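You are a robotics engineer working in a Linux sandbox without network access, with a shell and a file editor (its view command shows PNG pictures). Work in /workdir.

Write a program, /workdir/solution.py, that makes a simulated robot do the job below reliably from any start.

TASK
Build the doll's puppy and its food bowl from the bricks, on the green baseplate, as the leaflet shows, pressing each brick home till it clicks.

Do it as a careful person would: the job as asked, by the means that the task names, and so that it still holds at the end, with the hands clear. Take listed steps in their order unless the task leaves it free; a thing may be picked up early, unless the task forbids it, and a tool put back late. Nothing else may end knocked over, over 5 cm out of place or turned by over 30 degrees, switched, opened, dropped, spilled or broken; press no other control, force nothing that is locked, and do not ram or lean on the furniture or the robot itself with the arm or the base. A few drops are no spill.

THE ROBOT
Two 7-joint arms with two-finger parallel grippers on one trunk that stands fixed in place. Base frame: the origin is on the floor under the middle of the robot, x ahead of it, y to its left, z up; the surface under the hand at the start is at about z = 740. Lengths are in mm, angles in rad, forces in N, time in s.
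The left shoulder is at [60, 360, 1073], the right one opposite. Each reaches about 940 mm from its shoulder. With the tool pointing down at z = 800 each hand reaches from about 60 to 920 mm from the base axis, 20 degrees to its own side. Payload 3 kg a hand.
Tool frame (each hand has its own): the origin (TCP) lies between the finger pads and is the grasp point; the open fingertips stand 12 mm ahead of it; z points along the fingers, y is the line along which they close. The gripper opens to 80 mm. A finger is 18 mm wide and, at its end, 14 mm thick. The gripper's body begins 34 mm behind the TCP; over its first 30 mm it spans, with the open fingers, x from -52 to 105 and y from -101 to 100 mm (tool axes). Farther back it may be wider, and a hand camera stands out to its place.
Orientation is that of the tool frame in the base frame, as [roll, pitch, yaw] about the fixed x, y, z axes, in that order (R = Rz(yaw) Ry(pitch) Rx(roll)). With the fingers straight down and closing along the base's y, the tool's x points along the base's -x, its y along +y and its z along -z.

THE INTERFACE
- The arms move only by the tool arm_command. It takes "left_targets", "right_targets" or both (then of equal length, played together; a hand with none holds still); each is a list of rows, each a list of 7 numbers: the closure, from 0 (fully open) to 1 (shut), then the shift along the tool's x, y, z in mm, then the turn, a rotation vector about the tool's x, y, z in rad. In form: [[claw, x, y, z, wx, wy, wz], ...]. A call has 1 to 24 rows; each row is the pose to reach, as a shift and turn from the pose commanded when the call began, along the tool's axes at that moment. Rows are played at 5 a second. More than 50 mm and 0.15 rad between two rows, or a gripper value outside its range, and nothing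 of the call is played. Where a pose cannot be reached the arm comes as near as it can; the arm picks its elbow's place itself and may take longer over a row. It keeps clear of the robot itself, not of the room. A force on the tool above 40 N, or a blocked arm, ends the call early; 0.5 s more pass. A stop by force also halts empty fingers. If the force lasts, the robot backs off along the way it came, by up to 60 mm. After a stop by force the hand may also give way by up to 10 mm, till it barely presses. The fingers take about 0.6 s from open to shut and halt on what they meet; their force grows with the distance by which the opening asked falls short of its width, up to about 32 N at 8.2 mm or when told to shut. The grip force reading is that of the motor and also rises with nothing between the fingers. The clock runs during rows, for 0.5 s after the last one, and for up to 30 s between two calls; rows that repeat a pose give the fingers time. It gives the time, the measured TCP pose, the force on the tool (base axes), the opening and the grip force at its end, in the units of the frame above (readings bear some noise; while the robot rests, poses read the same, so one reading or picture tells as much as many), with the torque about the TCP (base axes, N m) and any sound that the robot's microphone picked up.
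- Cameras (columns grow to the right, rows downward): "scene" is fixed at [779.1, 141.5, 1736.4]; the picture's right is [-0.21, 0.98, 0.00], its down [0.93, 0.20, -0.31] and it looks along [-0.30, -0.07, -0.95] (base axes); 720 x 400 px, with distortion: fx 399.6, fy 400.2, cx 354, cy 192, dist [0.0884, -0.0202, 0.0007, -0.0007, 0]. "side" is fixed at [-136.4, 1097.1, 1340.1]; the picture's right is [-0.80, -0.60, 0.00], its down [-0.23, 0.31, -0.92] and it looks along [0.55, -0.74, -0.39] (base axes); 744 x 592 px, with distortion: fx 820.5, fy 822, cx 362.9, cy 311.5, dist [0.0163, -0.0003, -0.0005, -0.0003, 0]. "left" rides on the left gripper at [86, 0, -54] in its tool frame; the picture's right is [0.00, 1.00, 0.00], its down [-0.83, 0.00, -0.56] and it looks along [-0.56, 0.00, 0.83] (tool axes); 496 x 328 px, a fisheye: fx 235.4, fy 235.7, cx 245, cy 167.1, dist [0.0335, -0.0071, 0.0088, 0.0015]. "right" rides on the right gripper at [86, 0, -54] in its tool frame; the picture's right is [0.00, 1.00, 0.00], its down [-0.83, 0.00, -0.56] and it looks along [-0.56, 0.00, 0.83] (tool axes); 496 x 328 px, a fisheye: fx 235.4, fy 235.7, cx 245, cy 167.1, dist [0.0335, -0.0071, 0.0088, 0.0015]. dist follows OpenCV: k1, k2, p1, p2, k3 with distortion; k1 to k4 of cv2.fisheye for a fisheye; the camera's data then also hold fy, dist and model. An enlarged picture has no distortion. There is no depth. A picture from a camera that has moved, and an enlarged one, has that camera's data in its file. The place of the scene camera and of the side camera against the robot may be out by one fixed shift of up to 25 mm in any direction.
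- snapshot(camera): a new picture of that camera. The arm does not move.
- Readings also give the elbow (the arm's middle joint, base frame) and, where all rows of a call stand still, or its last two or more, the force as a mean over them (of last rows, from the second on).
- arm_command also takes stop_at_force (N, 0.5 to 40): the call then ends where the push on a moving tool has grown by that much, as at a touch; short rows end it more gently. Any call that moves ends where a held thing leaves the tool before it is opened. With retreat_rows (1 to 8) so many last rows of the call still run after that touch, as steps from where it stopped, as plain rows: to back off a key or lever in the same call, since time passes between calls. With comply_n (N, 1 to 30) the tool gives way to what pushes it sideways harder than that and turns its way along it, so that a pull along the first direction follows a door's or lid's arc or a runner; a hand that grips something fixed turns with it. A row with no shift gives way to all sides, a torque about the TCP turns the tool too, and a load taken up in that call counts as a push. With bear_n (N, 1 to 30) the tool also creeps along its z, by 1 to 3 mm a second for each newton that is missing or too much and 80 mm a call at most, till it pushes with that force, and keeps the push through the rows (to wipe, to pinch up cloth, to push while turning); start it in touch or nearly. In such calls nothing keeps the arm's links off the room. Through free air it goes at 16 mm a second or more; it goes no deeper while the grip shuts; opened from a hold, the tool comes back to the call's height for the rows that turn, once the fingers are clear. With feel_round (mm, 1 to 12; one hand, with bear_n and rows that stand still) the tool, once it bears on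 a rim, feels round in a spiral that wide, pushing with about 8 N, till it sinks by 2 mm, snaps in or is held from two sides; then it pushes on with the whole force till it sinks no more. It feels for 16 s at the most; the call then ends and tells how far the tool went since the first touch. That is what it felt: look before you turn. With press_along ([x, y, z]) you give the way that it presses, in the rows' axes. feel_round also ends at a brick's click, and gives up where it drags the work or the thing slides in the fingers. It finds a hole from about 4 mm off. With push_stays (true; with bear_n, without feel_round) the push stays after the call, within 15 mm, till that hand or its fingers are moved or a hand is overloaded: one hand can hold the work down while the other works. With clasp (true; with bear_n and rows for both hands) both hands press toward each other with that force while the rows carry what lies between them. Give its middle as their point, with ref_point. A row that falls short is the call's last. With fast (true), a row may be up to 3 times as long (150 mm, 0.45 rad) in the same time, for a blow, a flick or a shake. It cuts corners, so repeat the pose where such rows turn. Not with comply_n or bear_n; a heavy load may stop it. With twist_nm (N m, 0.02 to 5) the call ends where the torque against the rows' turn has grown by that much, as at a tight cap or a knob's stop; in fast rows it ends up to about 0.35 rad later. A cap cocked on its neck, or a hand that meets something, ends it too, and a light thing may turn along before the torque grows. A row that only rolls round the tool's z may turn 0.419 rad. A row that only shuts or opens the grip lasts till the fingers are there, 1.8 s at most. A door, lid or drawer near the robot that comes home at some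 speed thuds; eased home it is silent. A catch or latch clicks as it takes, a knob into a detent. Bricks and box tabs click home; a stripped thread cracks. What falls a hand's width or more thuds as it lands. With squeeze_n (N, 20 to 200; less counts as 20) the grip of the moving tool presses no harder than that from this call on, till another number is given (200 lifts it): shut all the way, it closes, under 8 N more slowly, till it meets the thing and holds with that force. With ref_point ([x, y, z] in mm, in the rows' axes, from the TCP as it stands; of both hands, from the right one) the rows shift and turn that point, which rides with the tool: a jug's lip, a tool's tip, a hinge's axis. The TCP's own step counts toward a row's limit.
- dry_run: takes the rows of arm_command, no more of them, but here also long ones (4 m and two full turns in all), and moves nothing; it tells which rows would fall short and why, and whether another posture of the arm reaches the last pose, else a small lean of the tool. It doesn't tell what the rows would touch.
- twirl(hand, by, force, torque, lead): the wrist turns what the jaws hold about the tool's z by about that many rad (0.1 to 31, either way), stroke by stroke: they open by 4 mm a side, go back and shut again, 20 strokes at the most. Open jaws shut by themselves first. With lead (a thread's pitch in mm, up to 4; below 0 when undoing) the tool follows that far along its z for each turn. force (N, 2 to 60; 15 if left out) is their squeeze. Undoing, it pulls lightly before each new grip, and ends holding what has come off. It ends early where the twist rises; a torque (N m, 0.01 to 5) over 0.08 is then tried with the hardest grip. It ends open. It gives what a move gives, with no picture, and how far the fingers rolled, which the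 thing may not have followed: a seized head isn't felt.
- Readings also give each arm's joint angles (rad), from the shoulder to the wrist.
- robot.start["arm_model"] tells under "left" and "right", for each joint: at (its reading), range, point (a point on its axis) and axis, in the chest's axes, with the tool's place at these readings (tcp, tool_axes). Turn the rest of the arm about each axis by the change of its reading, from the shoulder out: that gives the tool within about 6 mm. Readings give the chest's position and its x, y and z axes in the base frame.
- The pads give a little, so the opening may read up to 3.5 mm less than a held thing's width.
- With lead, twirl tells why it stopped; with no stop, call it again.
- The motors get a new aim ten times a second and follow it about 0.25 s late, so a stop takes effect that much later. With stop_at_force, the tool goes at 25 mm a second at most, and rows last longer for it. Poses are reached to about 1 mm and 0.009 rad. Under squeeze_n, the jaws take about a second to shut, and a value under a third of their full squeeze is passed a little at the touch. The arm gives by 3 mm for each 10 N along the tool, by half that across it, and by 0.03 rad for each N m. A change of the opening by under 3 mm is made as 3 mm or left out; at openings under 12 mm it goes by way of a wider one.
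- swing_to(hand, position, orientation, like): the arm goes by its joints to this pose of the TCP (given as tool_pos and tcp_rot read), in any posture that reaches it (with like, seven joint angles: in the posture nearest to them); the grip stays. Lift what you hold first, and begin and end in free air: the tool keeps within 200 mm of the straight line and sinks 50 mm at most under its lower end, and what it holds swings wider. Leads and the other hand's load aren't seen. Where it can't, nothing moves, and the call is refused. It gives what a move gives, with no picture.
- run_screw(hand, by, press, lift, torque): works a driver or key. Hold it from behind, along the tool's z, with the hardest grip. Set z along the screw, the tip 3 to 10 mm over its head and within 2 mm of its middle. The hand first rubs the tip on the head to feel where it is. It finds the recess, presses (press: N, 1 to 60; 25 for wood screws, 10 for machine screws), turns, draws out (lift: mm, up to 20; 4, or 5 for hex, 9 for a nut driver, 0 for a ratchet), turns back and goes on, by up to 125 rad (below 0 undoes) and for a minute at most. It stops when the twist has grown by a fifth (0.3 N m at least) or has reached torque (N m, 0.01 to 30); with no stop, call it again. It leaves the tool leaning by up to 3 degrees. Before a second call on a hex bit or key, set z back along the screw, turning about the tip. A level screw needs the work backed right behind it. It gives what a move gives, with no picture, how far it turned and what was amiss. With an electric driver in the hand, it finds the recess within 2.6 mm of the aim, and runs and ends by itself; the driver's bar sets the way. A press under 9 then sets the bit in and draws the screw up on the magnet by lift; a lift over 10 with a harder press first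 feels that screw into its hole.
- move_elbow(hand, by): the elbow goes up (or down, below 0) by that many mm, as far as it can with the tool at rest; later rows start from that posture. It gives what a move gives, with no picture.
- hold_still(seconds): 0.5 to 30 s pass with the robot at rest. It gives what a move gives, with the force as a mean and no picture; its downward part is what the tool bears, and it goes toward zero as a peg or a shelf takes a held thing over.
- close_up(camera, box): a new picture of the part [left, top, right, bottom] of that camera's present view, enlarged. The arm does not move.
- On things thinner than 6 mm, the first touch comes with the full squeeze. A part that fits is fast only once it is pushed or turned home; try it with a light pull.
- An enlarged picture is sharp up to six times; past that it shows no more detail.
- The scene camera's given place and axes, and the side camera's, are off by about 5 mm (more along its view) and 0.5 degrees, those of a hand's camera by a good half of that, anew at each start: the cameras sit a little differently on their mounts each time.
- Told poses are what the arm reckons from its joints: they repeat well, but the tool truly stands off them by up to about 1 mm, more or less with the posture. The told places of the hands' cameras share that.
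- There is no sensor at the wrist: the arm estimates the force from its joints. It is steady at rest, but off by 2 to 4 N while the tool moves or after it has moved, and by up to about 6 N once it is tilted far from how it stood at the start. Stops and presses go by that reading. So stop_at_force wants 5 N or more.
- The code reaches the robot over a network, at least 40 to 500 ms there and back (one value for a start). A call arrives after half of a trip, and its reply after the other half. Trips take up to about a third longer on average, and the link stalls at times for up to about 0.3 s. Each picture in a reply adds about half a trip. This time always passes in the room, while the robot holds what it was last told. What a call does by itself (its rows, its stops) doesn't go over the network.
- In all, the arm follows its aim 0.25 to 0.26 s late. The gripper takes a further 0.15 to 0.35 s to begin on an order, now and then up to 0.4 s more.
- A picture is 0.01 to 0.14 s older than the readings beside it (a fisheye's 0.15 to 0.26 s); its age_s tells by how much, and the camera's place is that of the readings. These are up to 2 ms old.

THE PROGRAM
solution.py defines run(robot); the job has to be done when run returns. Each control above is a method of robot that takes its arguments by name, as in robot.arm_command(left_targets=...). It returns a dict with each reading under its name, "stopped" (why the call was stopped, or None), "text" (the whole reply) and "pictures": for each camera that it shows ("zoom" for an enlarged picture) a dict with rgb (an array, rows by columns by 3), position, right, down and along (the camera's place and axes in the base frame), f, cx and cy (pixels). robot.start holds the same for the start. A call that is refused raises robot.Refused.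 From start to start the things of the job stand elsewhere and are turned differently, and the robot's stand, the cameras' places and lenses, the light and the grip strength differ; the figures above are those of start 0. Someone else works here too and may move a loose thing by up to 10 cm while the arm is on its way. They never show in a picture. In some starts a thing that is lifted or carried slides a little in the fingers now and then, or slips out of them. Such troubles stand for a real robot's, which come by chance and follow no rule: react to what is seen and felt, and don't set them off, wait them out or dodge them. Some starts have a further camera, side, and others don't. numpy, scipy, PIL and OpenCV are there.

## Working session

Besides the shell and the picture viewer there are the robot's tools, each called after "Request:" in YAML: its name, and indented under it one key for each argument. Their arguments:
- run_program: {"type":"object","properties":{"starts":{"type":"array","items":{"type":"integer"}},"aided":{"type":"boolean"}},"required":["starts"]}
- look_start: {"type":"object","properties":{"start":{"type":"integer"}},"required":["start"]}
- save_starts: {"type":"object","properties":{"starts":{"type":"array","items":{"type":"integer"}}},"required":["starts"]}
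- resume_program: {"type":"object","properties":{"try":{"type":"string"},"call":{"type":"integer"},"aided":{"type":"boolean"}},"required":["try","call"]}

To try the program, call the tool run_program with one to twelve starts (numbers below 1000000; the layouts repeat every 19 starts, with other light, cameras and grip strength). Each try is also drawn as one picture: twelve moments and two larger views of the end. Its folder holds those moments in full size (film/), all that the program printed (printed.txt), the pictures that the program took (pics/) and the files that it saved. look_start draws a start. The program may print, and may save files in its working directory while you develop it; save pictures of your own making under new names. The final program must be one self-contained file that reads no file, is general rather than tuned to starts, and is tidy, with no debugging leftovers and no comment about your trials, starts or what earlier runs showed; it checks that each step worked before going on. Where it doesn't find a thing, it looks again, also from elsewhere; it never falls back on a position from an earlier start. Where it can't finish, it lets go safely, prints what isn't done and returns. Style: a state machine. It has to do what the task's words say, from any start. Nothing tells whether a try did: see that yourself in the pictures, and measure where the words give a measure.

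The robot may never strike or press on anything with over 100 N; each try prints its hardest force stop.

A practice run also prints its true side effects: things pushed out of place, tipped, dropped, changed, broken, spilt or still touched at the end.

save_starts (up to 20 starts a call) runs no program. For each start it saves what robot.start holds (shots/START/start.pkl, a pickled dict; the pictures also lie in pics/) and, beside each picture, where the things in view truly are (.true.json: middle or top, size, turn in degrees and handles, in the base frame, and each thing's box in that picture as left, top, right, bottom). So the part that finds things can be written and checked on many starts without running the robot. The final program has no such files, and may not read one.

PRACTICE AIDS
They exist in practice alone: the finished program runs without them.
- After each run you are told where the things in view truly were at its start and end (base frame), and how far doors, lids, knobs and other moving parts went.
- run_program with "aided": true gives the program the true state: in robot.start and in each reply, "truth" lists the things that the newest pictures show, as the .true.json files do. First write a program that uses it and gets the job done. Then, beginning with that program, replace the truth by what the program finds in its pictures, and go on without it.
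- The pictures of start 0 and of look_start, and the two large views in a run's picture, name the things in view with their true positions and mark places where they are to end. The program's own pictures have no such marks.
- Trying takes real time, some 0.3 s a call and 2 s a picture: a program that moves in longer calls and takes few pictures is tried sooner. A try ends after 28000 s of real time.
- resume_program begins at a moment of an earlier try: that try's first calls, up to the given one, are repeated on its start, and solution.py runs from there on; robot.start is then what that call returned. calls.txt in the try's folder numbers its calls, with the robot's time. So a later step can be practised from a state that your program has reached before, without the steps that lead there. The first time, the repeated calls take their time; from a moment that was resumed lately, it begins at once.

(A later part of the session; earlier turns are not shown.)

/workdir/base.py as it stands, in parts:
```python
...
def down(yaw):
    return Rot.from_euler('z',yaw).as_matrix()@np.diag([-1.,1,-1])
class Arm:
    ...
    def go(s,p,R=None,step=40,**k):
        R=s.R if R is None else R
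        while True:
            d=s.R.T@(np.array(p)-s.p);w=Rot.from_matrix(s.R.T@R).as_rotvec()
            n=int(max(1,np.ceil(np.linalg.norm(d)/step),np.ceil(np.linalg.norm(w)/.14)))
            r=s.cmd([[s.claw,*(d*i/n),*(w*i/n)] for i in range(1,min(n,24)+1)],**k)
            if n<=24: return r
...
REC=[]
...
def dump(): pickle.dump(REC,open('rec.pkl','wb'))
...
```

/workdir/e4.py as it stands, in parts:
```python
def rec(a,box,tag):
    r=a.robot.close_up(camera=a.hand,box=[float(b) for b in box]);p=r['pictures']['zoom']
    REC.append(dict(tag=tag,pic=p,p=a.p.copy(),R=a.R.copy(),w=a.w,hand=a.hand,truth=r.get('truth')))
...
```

Request:
run_program:
  starts: [0,2,8,18]
  aided: true

```text
start 0: the program ran to its end; ended at 83 s after 86 calls; force stops 0; side effects: none; picture: runs/006_start0/film.png
truly, at the start (base frame, mm): green base plate middle [515.0, -1.0, 745.0], turned -92.0 degrees; white two-by-two brick middle [478.0, -201.0, 752.0], turned -103.0 degrees; white two-by-two brick middle [554.0, 225.0, 752.0], turned -82.0 degrees; orange two-by-two brick middle [575.0, 158.0, 752.0], turned 146.0 degrees; orange two-by-two brick middle [628.0, -25.0, 752.0], turned 45.0 degrees; blue two-by-two brick middle [697.0, 10.0, 752.0], turned 172.0 degrees; yellow two-by-two building tile middle [678.0, -105.0, 743.0], turned 102.0 degrees; white two-by-six building plate middle [660.0, 362.0, 745.0], turned -41.0 degrees; orange two-by-four brick middle [568.0, -157.0, 752.0], turned 1.0 degrees; white two-by-two brick middle [426.0, -96.0, 752.0], turned -166.0 degrees; brown two-by-two building tile middle [531.0, 363.0, 743.0], turned 177.0 degrees; orange two-by-two sloped brick middle [515.0, 283.0, 752.0], turned -138.0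 degrees; red two-by-two building plate middle [400.0, 18.0, 745.0], turned -73.0 degrees; white two-by-three brick middle [708.0, 95.0, 752.0], turned -91.0 degrees; orange two-by-four building plate middle [453.0, 204.0, 745.0], turned -159.0 degrees; black one-by-two building tile middle [712.0, 473.0, 743.0], turned 57.0 degrees
truly, at the end (base frame, mm): green base plate middle [548.0, -41.0, 745.0], turned -91.0 degrees; white two-by-two brick middle [478.0, -201.0, 752.0], turned -103.0 degrees; white two-by-two brick middle [554.0, 225.0, 752.0], turned -82.0 degrees; orange two-by-two brick middle [575.0, 158.0, 752.0], turned 146.0 degrees; orange two-by-two brick middle [628.0, -25.0, 752.0], turned 45.0 degrees; blue two-by-two brick middle [697.0, 10.0, 752.0], turned 172.0 degrees; yellow two-by-two building tile middle [678.0, -105.0, 743.0], turned 102.0 degrees; white two-by-six building plate middle [660.0, 362.0, 745.0], turned -41.0 degrees; orange two-by-four brick middle [568.0, -157.0, 752.0], turned 1.0 degrees; white two-by-two brick middle [426.0, -96.0, 752.0], turned -166.0 degrees; brown two-by-two building tile middle [531.0, 363.0, 743.0], turned 177.0 degrees; orange two-by-two sloped brick middle [515.0, 283.0, 752.0], turned -138.0 degrees; red two-by-two building plate middle [400.0, 18.0, 745.0], turned -73.0 degrees; white two-by-three brick middle [708.0, 95.0, 752.0], turned -91.0 degrees; orange two-by-four building plate middle [453.0, 204.0, 745.0], turned -159.0 degrees; black one-by-two building tile middle [712.0, 473.0, 743.0], turned 57.0 degrees

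start 2: the program ran to its end; ended at 63 s after 64 calls; force stops 0; side effects: none; picture: runs/006_start2/film.png
truly, at the start (base frame, mm): green base plate middle [711.0, 8.0, 745.0], turned -90.0 degrees; white two-by-two brick middle [771.0, -171.0, 752.0], turned 79.0 degrees; white two-by-two brick middle [856.0, 62.0, 752.0], turned 59.0 degrees; orange two-by-two brick middle [536.0, 121.0, 752.0], turned -6.0 degrees; orange two-by-two brick middle [645.0, -354.0, 752.0], turned 25.0 degrees; blue two-by-two brick middle [781.0, 398.0, 752.0], turned 140.0 degrees; yellow two-by-two building tile middle [667.0, -114.0, 743.0], turned 8.0 degrees; white two-by-six building plate middle [717.0, 308.0, 745.0], turned 63.0 degrees; orange two-by-four brick middle [587.0, -282.0, 752.0], turned 122.0 degrees; white two-by-two brick middle [861.0, -340.0, 752.0], turned 163.0 degrees; brown two-by-two building tile middle [590.0, 309.0, 743.0], turned 139.0 degrees; orange two-by-two sloped brick middle [802.0, 146.0, 752.0], turned 32.0 degrees; red two-by-two building plate middle [608.0, -53.0, 745.0], turned 5.0 degrees; white two-by-three brick middle [539.0, 38.0, 752.0], turned -88.0 degrees; orange two-by-four building plate middle [835.0, -36.0, 745.0], turned 29.0 degrees; black one-by-two building tile middle [617.0, 211.0, 743.0], turned -18.0 degrees
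truly, at the end (base frame, mm): green base plate middle [711.0, 8.0, 745.0], turned -90.0 degrees; white two-by-two brick middle [771.0, -171.0, 752.0], turned 79.0 degrees; white two-by-two brick middle [856.0, 62.0, 752.0], turned 59.0 degrees; orange two-by-two brick middle [536.0, 121.0, 752.0], turned -6.0 degrees; orange two-by-two brick middle [645.0, -354.0, 752.0], turned 25.0 degrees; blue two-by-two brick middle [781.0, 398.0, 752.0], turned 140.0 degrees; yellow two-by-two building tile middle [667.0, -114.0, 743.0], turned 8.0 degrees; white two-by-six building plate middle [717.0, 308.0, 745.0], turned 63.0 degrees; orange two-by-four brick middle [587.0, -282.0, 752.0], turned 122.0 degrees; white two-by-two brick middle [861.0, -340.0, 752.0], turned 163.0 degrees; brown two-by-two building tile middle [590.0, 309.0, 743.0], turned 139.0 degrees; orange two-by-two sloped brick middle [802.0, 146.0, 752.0], turned 32.0 degrees; red two-by-two building plate middle [608.0, -53.0, 745.0], turned 5.0 degrees; white two-by-three brick middle [539.0, 38.0, 752.0], turned -88.0 degrees; orange two-by-four building plate middle [835.0, -36.0, 745.0], turned 29.0 degrees; black one-by-two building tile middle [617.0, 211.0, 743.0], turned -18.0 degrees

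start 8: the program ran to its end; ended at 33 s after 47 calls; force stops 0; side effects: none; picture: runs/006_start8/film.png
truly, at the start (base frame, mm): green base plate middle [703.0, 174.0, 745.0], turned 174.0 degrees; white two-by-two brick middle [572.0, -162.0, 752.0], turned 76.0 degrees; white two-by-two brick middle [614.0, 272.0, 752.0], turned 71.0 degrees; orange two-by-two brick middle [584.0, 94.0, 752.0], turned -164.0 degrees; orange two-by-two brick middle [496.0, 85.0, 752.0], turned 109.0 degrees; blue two-by-two brick middle [735.0, 449.0, 752.0], turned 46.0 degrees; yellow two-by-two building tile middle [586.0, -330.0, 743.0], turned -126.0 degrees; white two-by-six building plate middle [622.0, 441.0, 745.0], turned 148.0 degrees; orange two-by-four brick middle [853.0, -199.0, 752.0], turned -73.0 degrees; white two-by-two brick middle [575.0, -58.0, 752.0], turned 156.0 degrees; brown two-by-two building tile middle [694.0, 334.0, 743.0], turned -16.0 degrees; orange two-by-two sloped brick middle [532.0, 374.0, 752.0], turned 126.0 degrees; red two-by-two building plate middle [666.0, -204.0, 745.0], turned 168.0 degrees; white two-by-three brick middle [615.0, 31.0, 752.0], turned -160.0 degrees; orange two-by-four building plate middle [691.0, -66.0, 745.0], turned -162.0 degrees; black one-by-two building tile middle [672.0, 271.0, 743.0], turned 126.0 degrees
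truly, at the end (base frame, mm): green base plate middle [703.0, 174.0, 745.0], turned 174.0 degrees; white two-by-two brick middle [572.0, -162.0, 752.0], turned 76.0 degrees; white two-by-two brick middle [614.0, 272.0, 752.0], turned 71.0 degrees; orange two-by-two brick middle [584.0, 94.0, 752.0], turned -164.0 degrees; orange two-by-two brick middle [496.0, 85.0, 752.0], turned 109.0 degrees; blue two-by-two brick middle [735.0, 449.0, 752.0], turned 46.0 degrees; yellow two-by-two building tile middle [586.0, -330.0, 743.0], turned -126.0 degrees; white two-by-six building plate middle [622.0, 441.0, 745.0], turned 148.0 degrees; orange two-by-four brick middle [853.0, -199.0, 752.0], turned -73.0 degrees; white two-by-two brick middle [575.0, -58.0, 752.0], turned 156.0 degrees; brown two-by-two building tile middle [694.0, 334.0, 743.0], turned -16.0 degrees; orange two-by-two sloped brick middle [532.0, 374.0, 752.0], turned 126.0 degrees; red two-by-two building plate middle [666.0, -204.0, 745.0], turned 168.0 degrees; white two-by-three brick middle [615.0, 31.0, 752.0], turned -160.0 degrees; orange two-by-four building plate middle [691.0, -66.0, 745.0], turned -162.0 degrees; black one-by-two building tile middle [672.0, 271.0, 743.0], turned 126.0 degrees

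start 18: the program ran to its end; ended at 50 s after 47 calls; force stops 0; side effects: none; picture: runs/006_start18/film.png
truly, at the start (base frame, mm): green base plate middle [692.0, 90.0, 745.0], turned -97.0 degrees; white two-by-two brick middle [653.0, -282.0, 752.0], turned -2.0 degrees; white two-by-two brick middle [656.0, 219.0, 752.0], turned 70.0 degrees; orange two-by-two brick middle [599.0, 427.0, 752.0], turned 169.0 degrees; orange two-by-two brick middle [658.0, -57.0, 752.0], turned -6.0 degrees; blue two-by-two brick middle [784.0, 162.0, 752.0], turned -103.0 degrees; yellow two-by-two building tile middle [840.0, 65.0, 743.0], turned 75.0 degrees; white two-by-six building plate middle [667.0, 393.0, 745.0], turned -75.0 degrees; orange two-by-four brick middle [563.0, -40.0, 752.0], turned -60.0 degrees; white two-by-two brick middle [570.0, -163.0, 752.0], turned -122.0 degrees; brown two-by-two building tile middle [938.0, 336.0, 743.0], turned -169.0 degrees; orange two-by-two sloped brick middle [794.0, 221.0, 752.0], turned 134.0 degrees; red two-by-two building plate middle [778.0, -242.0, 745.0], turned 39.0 degrees; white two-by-three brick middle [559.0, 102.0, 752.0], turned 75.0 degrees; orange two-by-four building plate middle [812.0, -162.0, 745.0], turned -35.0 degrees; black one-by-two building tile middle [549.0, 400.0, 743.0], turned 39.0 degrees
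truly, at the end (base frame, mm): green base plate middle [692.0, 90.0, 745.0], turned -97.0 degrees; white two-by-two brick middle [653.0, -282.0, 752.0], turned -2.0 degrees; white two-by-two brick middle [656.0, 219.0, 752.0], turned 70.0 degrees; orange two-by-two brick middle [599.0, 427.0, 752.0], turned 169.0 degrees; orange two-by-two brick middle [658.0, -57.0, 752.0], turned -6.0 degrees; blue two-by-two brick middle [784.0, 162.0, 752.0], turned -103.0 degrees; yellow two-by-two building tile middle [840.0, 65.0, 743.0], turned 75.0 degrees; white two-by-six building plate middle [667.0, 393.0, 745.0], turned -75.0 degrees; orange two-by-four brick middle [563.0, -40.0, 752.0], turned -60.0 degrees; white two-by-two brick middle [570.0, -163.0, 752.0], turned -122.0 degrees; brown two-by-two building tile middle [938.0, 336.0, 743.0], turned -169.0 degrees; orange two-by-two sloped brick middle [794.0, 221.0, 752.0], turned 134.0 degrees; red two-by-two building plate middle [778.0, -242.0, 745.0], turned 39.0 degrees; white two-by-three brick middle [559.0, 102.0, 752.0], turned 75.0 degrees; orange two-by-four building plate middle [812.0, -162.0, 745.0], turned -35.0 degrees; black one-by-two building tile middle [549.0, 400.0, 743.0], turned 39.0 degrees
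```

```bash
cd /workdir; cat > d1.py <<'EOF'
import pickle,numpy as np,cv2,sys
from scipy.spatial.transform import Rotation as Rot
np.set_printoptions(precision=2,suppress=True,linewidth=200)
def proj(c,P):
    P=P-c['position'];z=P@c['along']
    return np.stack([c['cx']+c['f']*(P@c['right'])/z,c['cy']+c['f']*(P@c['down'])/z],-1)
def mosaic(pics,x0,x1,y0,y1,res):
    X,Y=np.meshgrid(np.arange(x1,x0,-res),np.arange(y1,y0,-res),indexing='ij')
    P=np.stack([X,Y,0*X+740],-1);acc=np.zeros(X.shape+(3,));W=np.zeros(X.shape)
    for c in pics:
        u=proj(c,P).astype(np.float32);h,w=c['rgb'].shape[:2]
        wt=np.clip(np.minimum(np.minimum(u[...,0],w-1-u[...,0]),np.minimum(u[...,1],h-1-u[...,1])),0,20)*c['f']**2
        acc+=cv2.remap(c['rgb'],u[...,0],u[...,1],cv2.INTER_LINEAR)*wt[...,None];W+=wt
    return (acc/np.maximum(W,1e-9)[...,None]).astype(np.uint8)
if __name__=='__main__':
  R=pickle.load(open('runs/006_start0/rec.pkl','rb'))
  for r in R:
    if r['tag'] in('calib','fingers','step'):
        b=[t['centre'] for t in r['truth'] if 'green' in t['name']]
        print(r['tag'],r['hand'],r['p'],b,r['pic']['position'],r['pic']['right'],r['pic']['f'],r['pic']['cx'])
  S=[r for r in R if r['tag']=='step']
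  g=[cv2.cvtColor(r['pic']['rgb'],cv2.COLOR_RGB2GRAY).astype(np.float32) for r in S]
  for k in range(1,len(S)):
    M=np.eye(2,3,dtype=np.float32);_,M=cv2.findTransformECC(g[k-1],g[k],M,cv2.MOTION_EUCLIDEAN)
    c=M@[248,248,1]-248
    print(k,c/S[k]['pic']['f']*140,M[1,0]*1000)
  for s in (0,2,8,18):
    R=pickle.load(open(f'runs/006_start{s}/rec.pkl','rb'))
    ims=[]
    for k,(x0,x1) in enumerate(((310,730),(590,1030))):
        ims.append(np.hstack([mosaic([r['pic'] for r in R if r['tag']==f'survey_{h}{k}'],x0,x1,y0-345,y0+345,.9) for h,y0 in(('left',270),('right',-250))]))
    cv2.imwrite(f'v/sv{s}.png',np.vstack(ims[::-1])[...,::-1])
    print([round(r['pic']['f']) for r in R if r['tag'].startswith('survey_left')])
EOF
python3 d1.py
```

```text
calib left [489.3  -1.8 854.6] [[515.0, -1.0, 745.0]] [402.8  -1.3 909.1] [-0.  1. -0.] 590.7 247.2
calib left [505.7 -24.2 854.2] [[515.0, -1.0, 745.0]] [ 474.5 -104.1  908.6] [-0.93  0.36 -0.  ] 590.7 250.6
calib left [490.2  -0.6 855.9] [[515.0, -1.0, 745.0]] [403.8  -0.1 909.8] [-0.  1. -0.] 589.6 249.5
calib left [505.4  21.3 854.9] [[515.0, -1.0, 745.0]] [474.4 101.7 910. ] [0.93 0.36 0.  ] 590.7 246.9
fingers left [474.9  -0.3 950.2] [[515.0, -1.0, 745.0]] [ 388.5    0.6 1004.1] [-0.    1.   -0.01] 399.7 247.8
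fingers left [474.9  -0.3 950.2] [[515.0, -1.0, 745.0]] [ 388.5    0.6 1004.1] [-0.    1.   -0.01] 399.7 247.8
fingers left [474.9  -0.2 950.2] [[515.0, -1.0, 745.0]] [ 388.5    0.5 1004.2] [-0.    1.   -0.01] 399.7 247.8
step left [515.   -0.5 804.3] [[548.0, -41.0, 745.0]] [428.8   0.4 858.8] [0. 1. 0.] 1424.4 263.7
step left [515.   -0.5 804.3] [[548.0, -41.0, 745.0]] [428.8   0.4 858.8] [0. 1. 0.] 1424.4 263.7
step left [515.   -0.5 804.3] [[548.0, -41.0, 745.0]] [428.8   0.4 858.8] [0. 1. 0.] 1424.4 263.7
step left [515.   -0.5 804.3] [[548.0, -41.0, 745.0]] [428.8   0.4 858.8] [0. 1. 0.] 1424.4 263.7
step left [514.9   0.7 804.3] [[548.0, -41.0, 745.0]] [428.5   1.4 858.9] [0. 1. 0.] 1424.4 263.7
step left [514.9   0.6 804.2] [[548.0, -41.0, 745.0]] [428.5   1.3 858.8] [0. 1. 0.] 1424.4 263.7
step left [514.9   0.6 804.3] [[548.0, -41.0, 745.0]] [428.5   1.3 858.8] [0. 1. 0.] 1424.4 263.7
step left [514.9   0.6 804.3] [[548.0, -41.0, 745.0]] [428.5   1.3 858.8] [0. 1. 0.] 1424.4 263.7
step left [514.9   0.6 804.3] [[548.0, -41.0, 745.0]] [428.5   1.3 858.8] [0. 1. 0.] 1424.4 263.7
step left [514.9   0.6 804.3] [[548.0, -41.0, 745.0]] [428.5   1.3 858.8] [0. 1. 0.] 1424.4 263.7
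calib right [489.2  -0.8 855.2] [[548.0, -41.0, 745.0]] [402.9  -0.6 908.6] [0. 1. 0.] 590.7 250.3
calib right [507.2 -24.8 854.7] [[548.0, -41.0, 745.0]] [ 476.3 -104.7  908.4] [-0.93  0.36 -0.  ] 590.7 244.5
calib right [489.4  -0.7 854.9] [[548.0, -41.0, 745.0]] [403.3   0.7 909.2] [ 0.01  1.   -0.  ] 590.7 247.5
calib right [506.2  22.3 855.4] [[548.0, -41.0, 745.0]] [474.4 102.9 908.9] [ 0.93  0.37 -0.  ] 590.7 249.7
fingers right [474.4  -1.2 949.9] [[548.0, -41.0, 745.0]] [ 388.    -0.7 1003. ] [-0.  1.  0.] 399.7 247.8
fingers right [474.4  -1.2 949.8] [[548.0, -41.0, 745.0]] [ 388.    -0.7 1003. ] [-0.  1.  0.] 399.7 247.8
fingers right [474.4  -1.2 949.9] [[548.0, -41.0, 745.0]] [ 388.    -0.7 1003. ] [-0.  1.  0.] 399.7 247.8
1 [-0.01  0.02] 0.02402238
2 [ 0.   -0.01] -0.012069875
3 [-0.  0.] 0.018731069
4 [-0.99  0.11] -0.84167856
5 [0.02 0.07] -0.028035382
6 [-0.   -0.01] -0.066365
7 [-0.  0.] 0.041093364
8 [-0.  0.] 0.014546371
9 [-0.  0.] -0.04126391
[484, 604, 475, 768, 858, 758, 524, 635, 523, 772, 878, 772]
[477, 602, 476, 761, 856, 760, 523, 636, 525, 771, 879, 774]
[480, 603, 476, 764, 857, 760, 524, 636, 526, 770, 878, 772]
[479, 603, 477, 763, 856, 760, 525, 637, 527, 773, 879, 774]
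```

View /workdir/v/sv8.png

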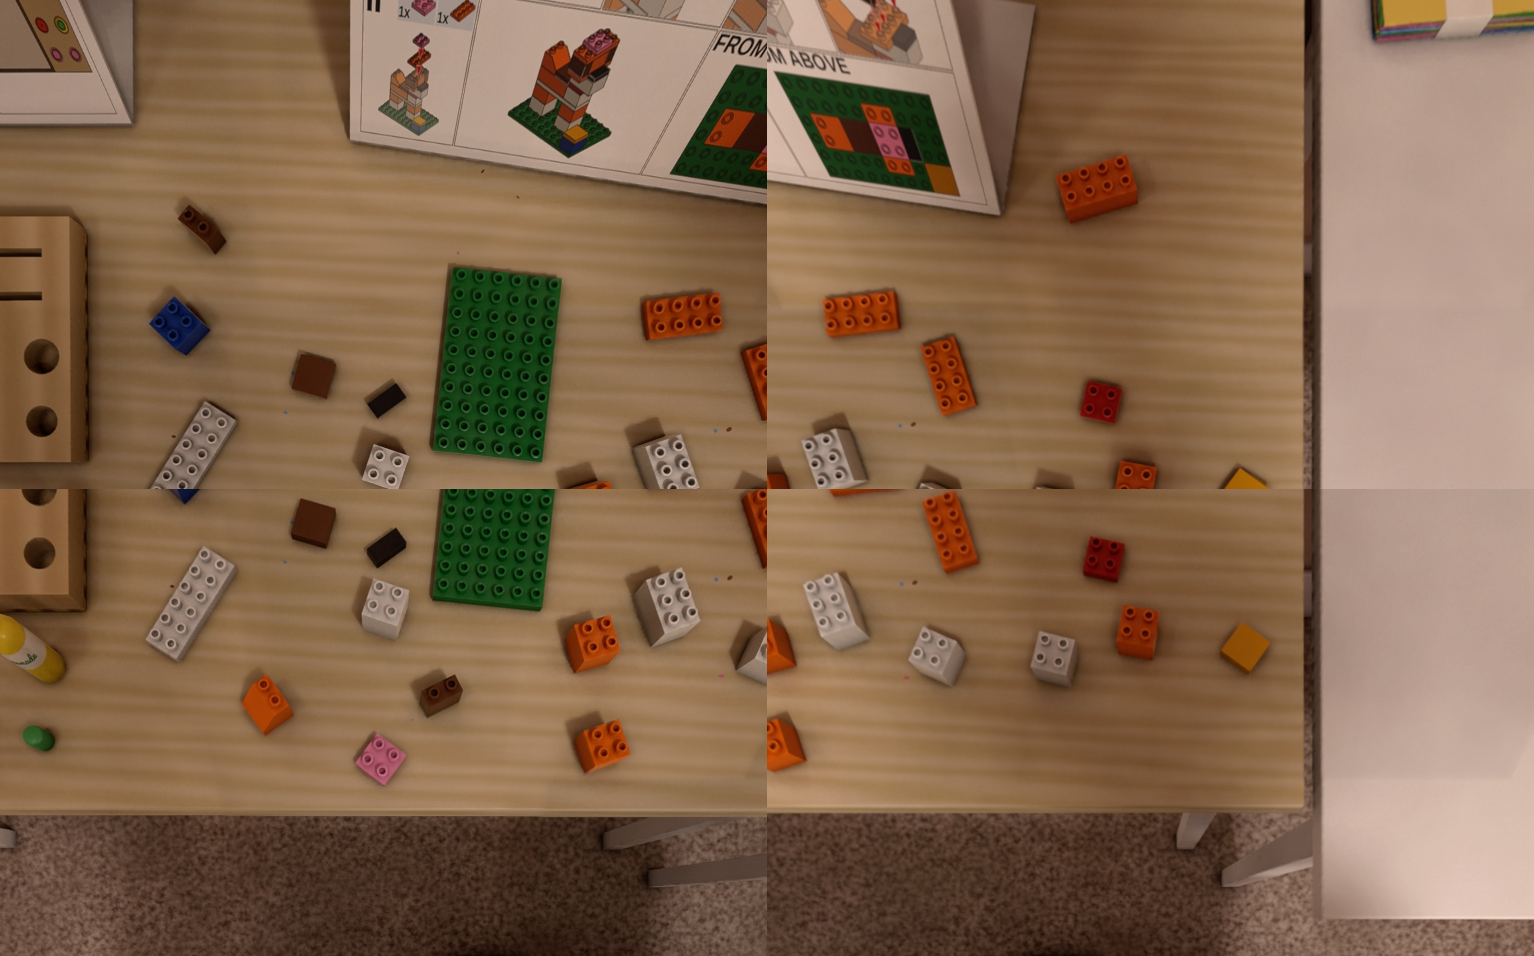

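View /workdir/v/sv18.png

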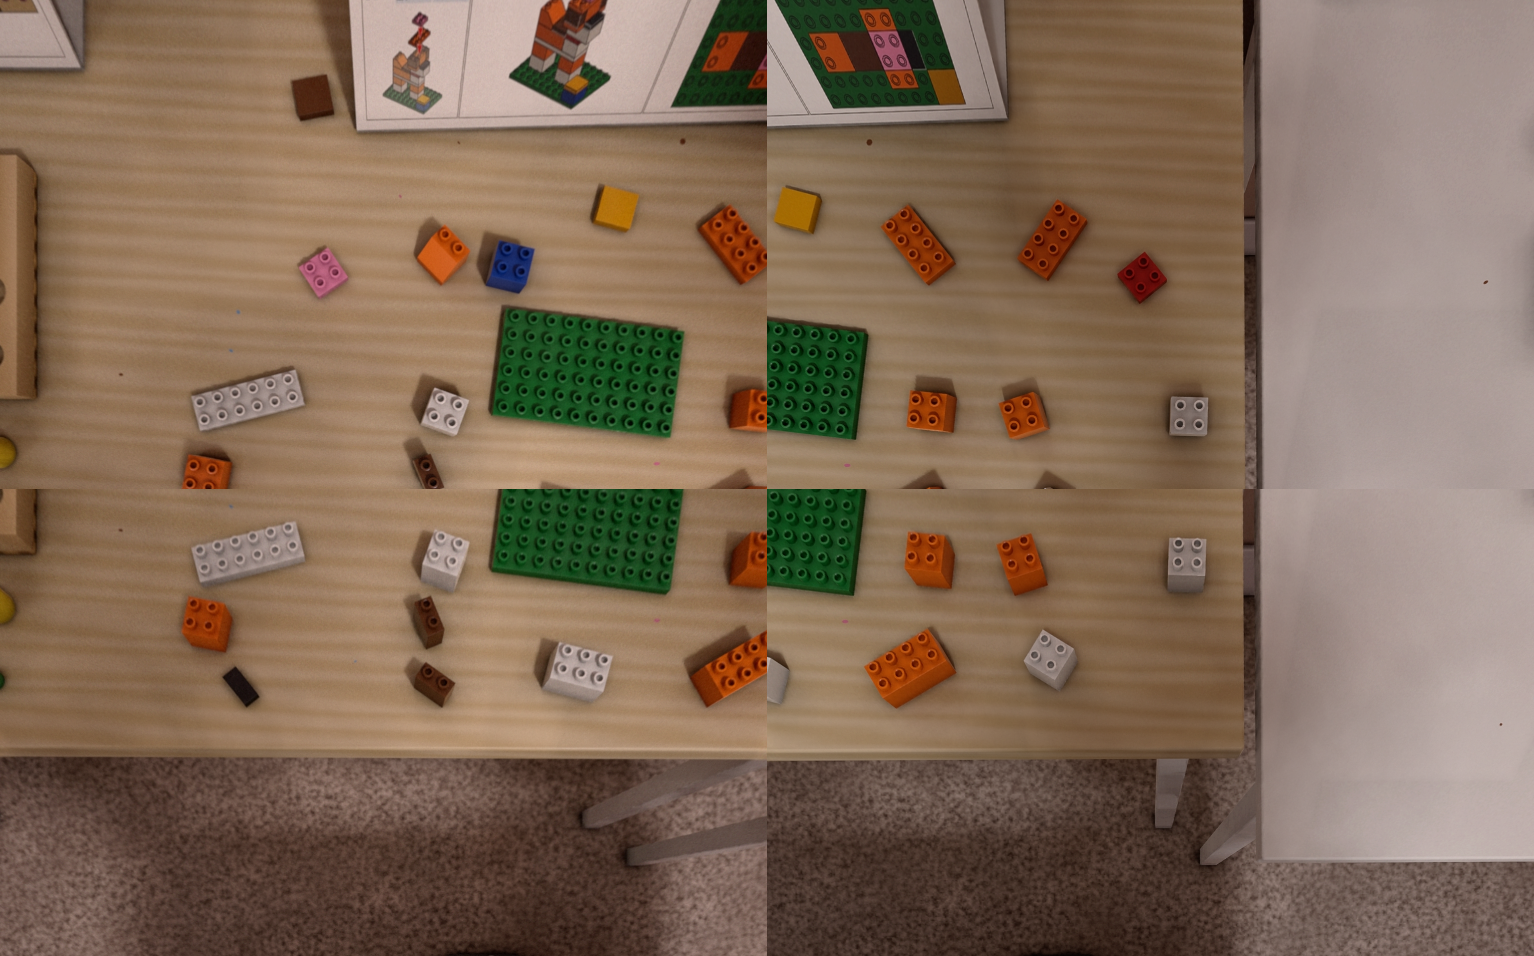

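```bash
cd /workdir
cat > e5.py <<'EOF'
def zs(robot,cam,P,rad,tag):
    c=robot.start['pictures'][cam];d=np.array(P)-c['position'];z=d@c['along']
    u=c['cx']+c['f']*(d@c['right'])/z;v=c['cy']+c['f']*(d@c['down'])/z;h=rad*c['f']/z
    H,W=c['rgb'].shape[:2]
    p=robot.close_up(camera=cam,box=[max(0,u-h),max(0,v-h),min(W,u+h),min(H,v+h)])['pictures']['zoom']
    REC.append(dict(tag=tag,pic=p,p=A.p.copy(),R=A.R.copy()));Image.fromarray(p['rgb']).save('%03d_%s.png'%(len(REC)-1,tag))
def run(robot):
    import builtins
    global A
    pr=builtins.print;builtins.print=lambda *a,**k:None
    A=a=Arm(robot,'left')
    c=robot.start['pictures']['side']
    P=np.array([500,380,1000.]);d=P+[0,0,40]-c['position'];az=np.arctan2(d[1],d[0]);el=np.arctan2(-d[2],np.hypot(d[0],d[1]))
    T=Rot.from_rotvec(el*np.array([-np.sin(az),np.cos(az),0])).as_matrix()
    a.go(P,T@down(az+np.pi/2));a.go(P,T@down(az+np.pi/2))
    zs(robot,'side',a.p-a.R[:,2]*70,130,'xz')
    a.go(P,T@down(az));a.go(P,T@down(az))
    zs(robot,'side',a.p-a.R[:,2]*70,130,'yz')
    zs(robot,'side',a.p-a.R[:,2]*15,60,'yzf')
    a.go([420,380,1100],down(0))
    for cam in('side','scene'):
        zs(robot,cam,[480,640,760],110,'clutter_'+cam)
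        zs(robot,cam,[830,100,840],260,'leaflet_'+cam)
    dump()
EOF
cat base.py e5.py > solution.py
```

```text
(no output)
```

Request:
run_program:
  starts: [0]
  aided: true

```text
start 0: the program ran to its end; ended at 12 s after 12 calls; force stops 0; side effects: none; picture: runs/007_start0/film.png
truly, at the start (base frame, mm): green base plate middle [515.0, -1.0, 745.0], turned -92.0 degrees; white two-by-two brick middle [478.0, -201.0, 752.0], turned -103.0 degrees; white two-by-two brick middle [554.0, 225.0, 752.0], turned -82.0 degrees; orange two-by-two brick middle [575.0, 158.0, 752.0], turned 146.0 degrees; orange two-by-two brick middle [628.0, -25.0, 752.0], turned 45.0 degrees; blue two-by-two brick middle [697.0, 10.0, 752.0], turned 172.0 degrees; yellow two-by-two building tile middle [678.0, -105.0, 743.0], turned 102.0 degrees; white two-by-six building plate middle [660.0, 362.0, 745.0], turned -41.0 degrees; orange two-by-four brick middle [568.0, -157.0, 752.0], turned 1.0 degrees; white two-by-two brick middle [426.0, -96.0, 752.0], turned -166.0 degrees; brown two-by-two building tile middle [531.0, 363.0, 743.0], turned 177.0 degrees; orange two-by-two sloped brick middle [515.0, 283.0, 752.0], turned -138.0 degrees; red two-by-two building plate middle [400.0, 18.0, 745.0], turned -73.0 degrees; white two-by-three brick middle [708.0, 95.0, 752.0], turned -91.0 degrees; orange two-by-four building plate middle [453.0, 204.0, 745.0], turned -159.0 degrees; black one-by-two building tile middle [712.0, 473.0, 743.0], turned 57.0 degrees
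truly, at the end (base frame, mm): green base plate middle [515.0, -1.0, 745.0], turned -92.0 degrees; white two-by-two brick middle [478.0, -201.0, 752.0], turned -103.0 degrees; white two-by-two brick middle [554.0, 225.0, 752.0], turned -82.0 degrees; orange two-by-two brick middle [575.0, 158.0, 752.0], turned 146.0 degrees; orange two-by-two brick middle [628.0, -25.0, 752.0], turned 45.0 degrees; blue two-by-two brick middle [697.0, 10.0, 752.0], turned 172.0 degrees; yellow two-by-two building tile middle [678.0, -105.0, 743.0], turned 102.0 degrees; white two-by-six building plate middle [660.0, 362.0, 745.0], turned -41.0 degrees; orange two-by-four brick middle [568.0, -157.0, 752.0], turned 1.0 degrees; white two-by-two brick middle [426.0, -96.0, 752.0], turned -166.0 degrees; brown two-by-two building tile middle [531.0, 363.0, 743.0], turned 177.0 degrees; orange two-by-two sloped brick middle [515.0, 283.0, 752.0], turned -138.0 degrees; red two-by-two building plate middle [400.0, 18.0, 745.0], turned -73.0 degrees; white two-by-three brick middle [708.0, 95.0, 752.0], turned -91.0 degrees; orange two-by-four building plate middle [453.0, 204.0, 745.0], turned -159.0 degrees; black one-by-two building tile middle [712.0, 473.0, 743.0], turned 57.0 degrees
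```

```bash
cd /workdir; cat > d2.py <<'EOF'
from d1 import *
R=pickle.load(open('runs/007_start0/rec.pkl','rb'))
ims=[]
for r in R[:2]:
    c=r['pic'];im=cv2.convertScaleAbs(c['rgb'][...,::-1],alpha=1.6).copy()
    ax=0 if r['tag']=='xz' else 1
    for s in range(-120,121,20):
        for z in range(-200,21,20):
            q=np.zeros(3);q[ax]=s;q[2]=z;u=proj(c,r['p']+r['R']@q)
            cv2.circle(im,tuple(int(round(x)) for x in u),3 if s==0 and z==0 else 1,(0,255,0) if s%100 and z%100 else (0,255,255),-1)
    ims.append(im)
cv2.imwrite('v/m.png',np.hstack(ims))
o=np.zeros((1000,1488,3),np.uint8)
for n,k in enumerate((3,5,4,6)):
    pass
o[:590,:744]=R[3]['pic']['rgb'];o[590:989,:720]=R[5]['pic']['rgb'];o[:590,744:]=R[4]['pic']['rgb'];o[590:989,744:1464]=R[6]['pic']['rgb']
cv2.imwrite('v/l.png',cv2.convertScaleAbs(o[...,::-1],alpha=1.4))
EOF
python3 d2.py
```

```text
(no output)
```

View /workdir/v/m.png

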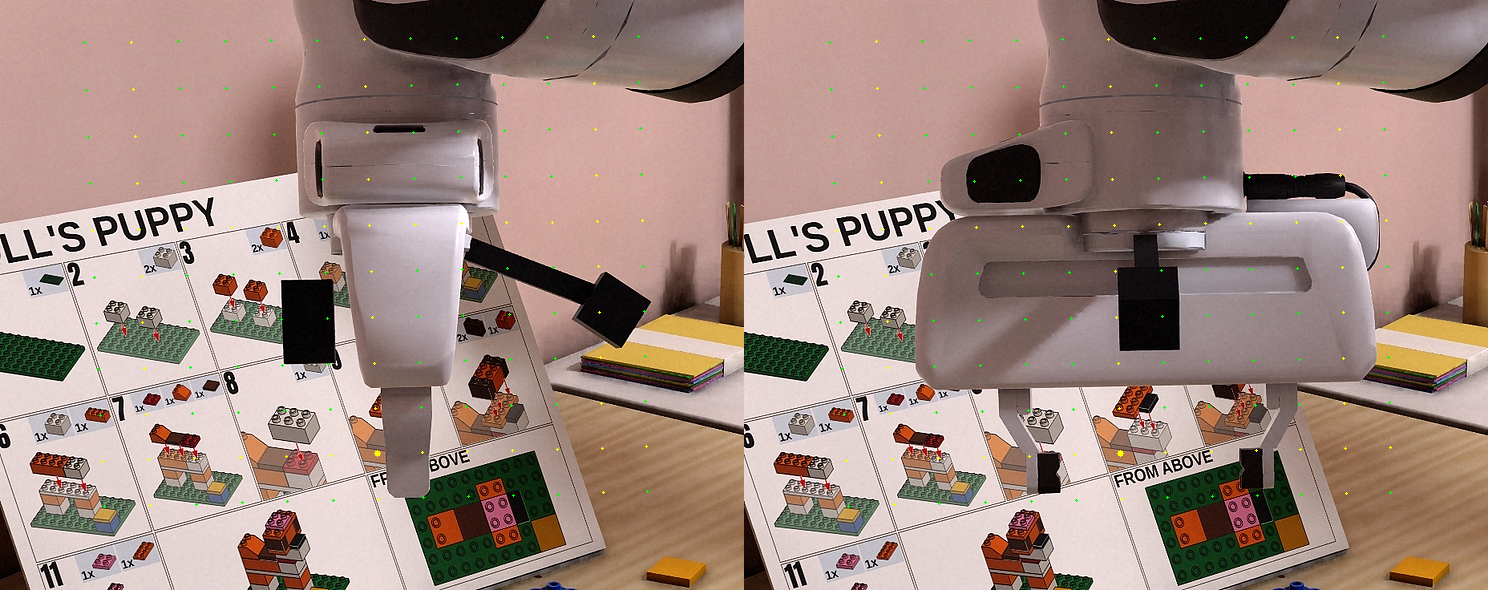

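View /workdir/v/l.png

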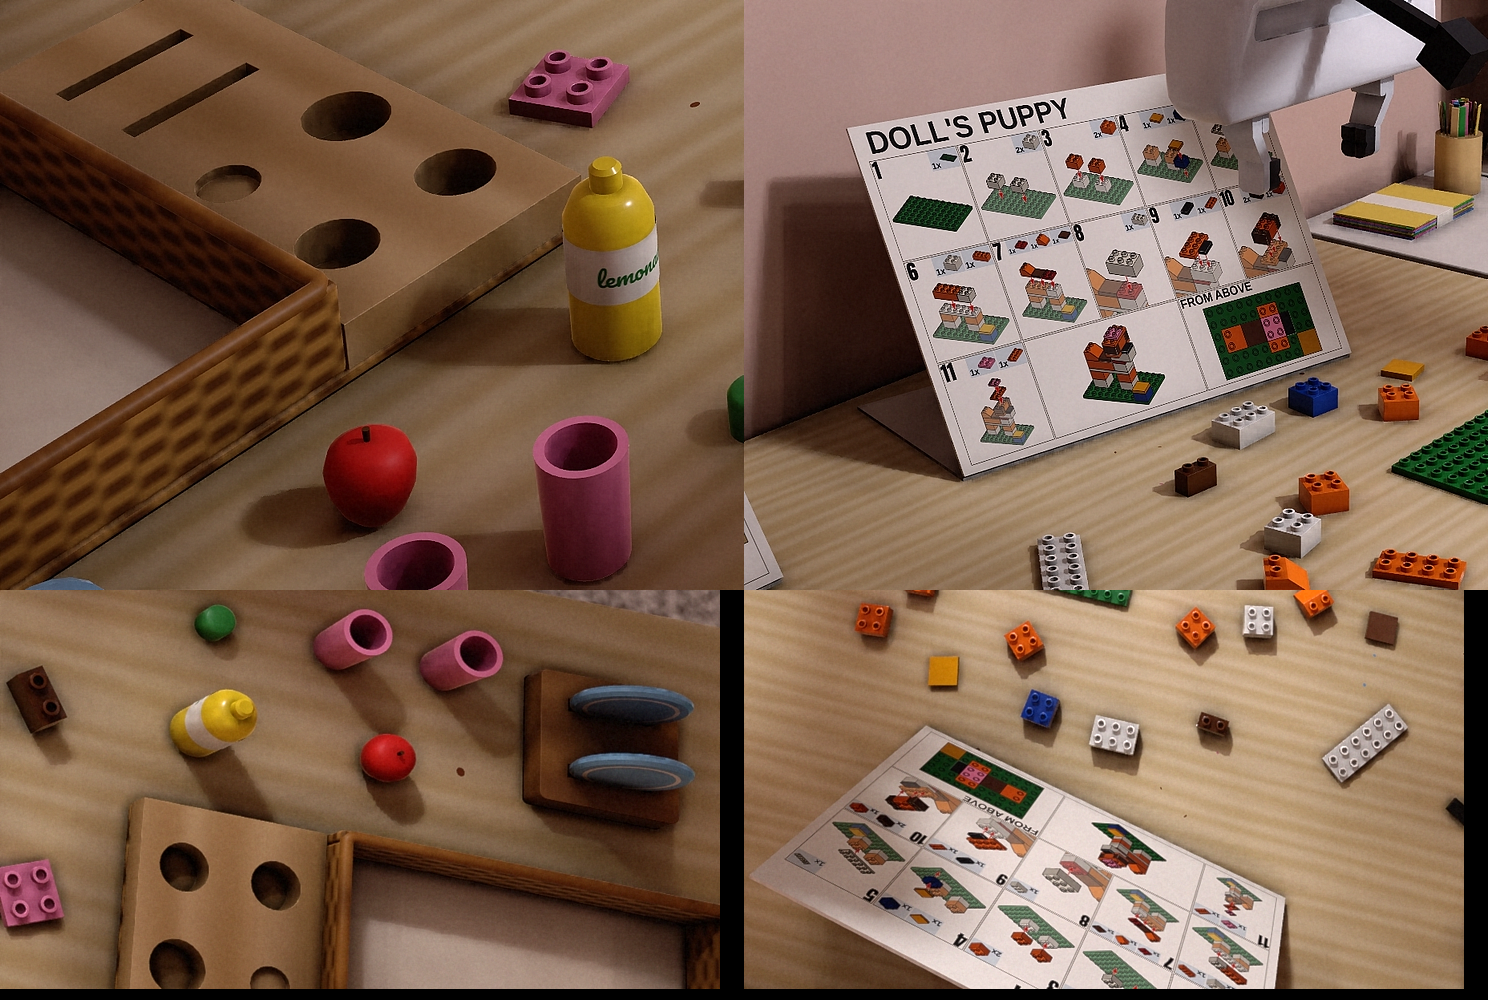

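```bash
cd /workdir
cat > d3.py <<'EOF'
from d1 import *
R=pickle.load(open('runs/007_start0/rec.pkl','rb'))
def ray(c,u,v): 
    d=c['along']+c['right']*(u-c['cx'])/c['f']+c['down']*(v-c['cy'])/c['f'];return d/np.linalg.norm(d)
def hit(c,u,v,z=740):
    d=ray(c,u,v);return c['position']+d*(z-c['position'][2])/d[2]
s=R[4]['pic'];t=R[6]['pic']
BL,BR=hit(s,219,478),hit(s,606,358);print(BL,BR,np.linalg.norm(BL-BR),hit(s,113,410))
BL2,BR2=hit(t,541,307),hit(t,183,136);print(BL2,BR2,np.linalg.norm(BL2-BR2))
def top(c,A,B,uv):
    n=(B-A)/np.linalg.norm(B-A);d=ray(c,*uv);P=c['position']+d*((A-c['position'])@n)/(d@n);q=P-A
    print(q,np.linalg.norm(q),np.degrees(np.arctan2(np.hypot(*q[:2]),q[2])))
top(s,BL,BR,(103,128));top(t,BR2,BL2,(8,288))
s=R[3]['pic'];B=hit(s,617,340);d=ray(s,605,163);k=np.linalg.norm((B-s['position'])[:2])/np.linalg.norm(d[:2]);print(B,s['position']+k*d)
for a,b in(((347,372),(343,322)),((347,372),(335,282)),((588,562),(582,447))):
    B=hit(s,*a);d=ray(s,*b);k=np.linalg.norm((B-s['position'])[:2])/np.linalg.norm(d[:2]);print(B,s['position']+k*d)
R=pickle.load(open('runs/006_start0/rec.pkl','rb'))
F=[r['pic']['rgb'] for r in R if r['tag']=='fingers'][:3]
C=[r['pic']['rgb'] for r in R if r['tag']=='calib'][:3]
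cv2.imwrite('v/m.png',np.vstack([np.hstack(F)[100:400],np.hstack(C)])[...,::-1])
EOF
python3 d3.py
```

```text
[822.17 295.48 740.  ] [ 721.21 -103.05  740.  ] 411.11273691756804 [1000.61  258.62  740.  ]
[820.62 283.53 740.  ] [ 732.23 -123.73  740.  ] 416.7360958737765
[148.7  -37.67 259.95] 301.83765783463645 30.544909844431444
[150.74 -32.71 249.01] 292.91485350700106 31.77688304396524
[454.17 566.09 740.  ] [453.81 565.69 805.26]
[509.18 626.54 740.  ] [508.83 626.06 758.5 ]
[509.18 626.54 740.  ] [509.37 626.8  773.4 ]
[389.65 641.26 740.  ] [388.97 640.48 779.94]
```

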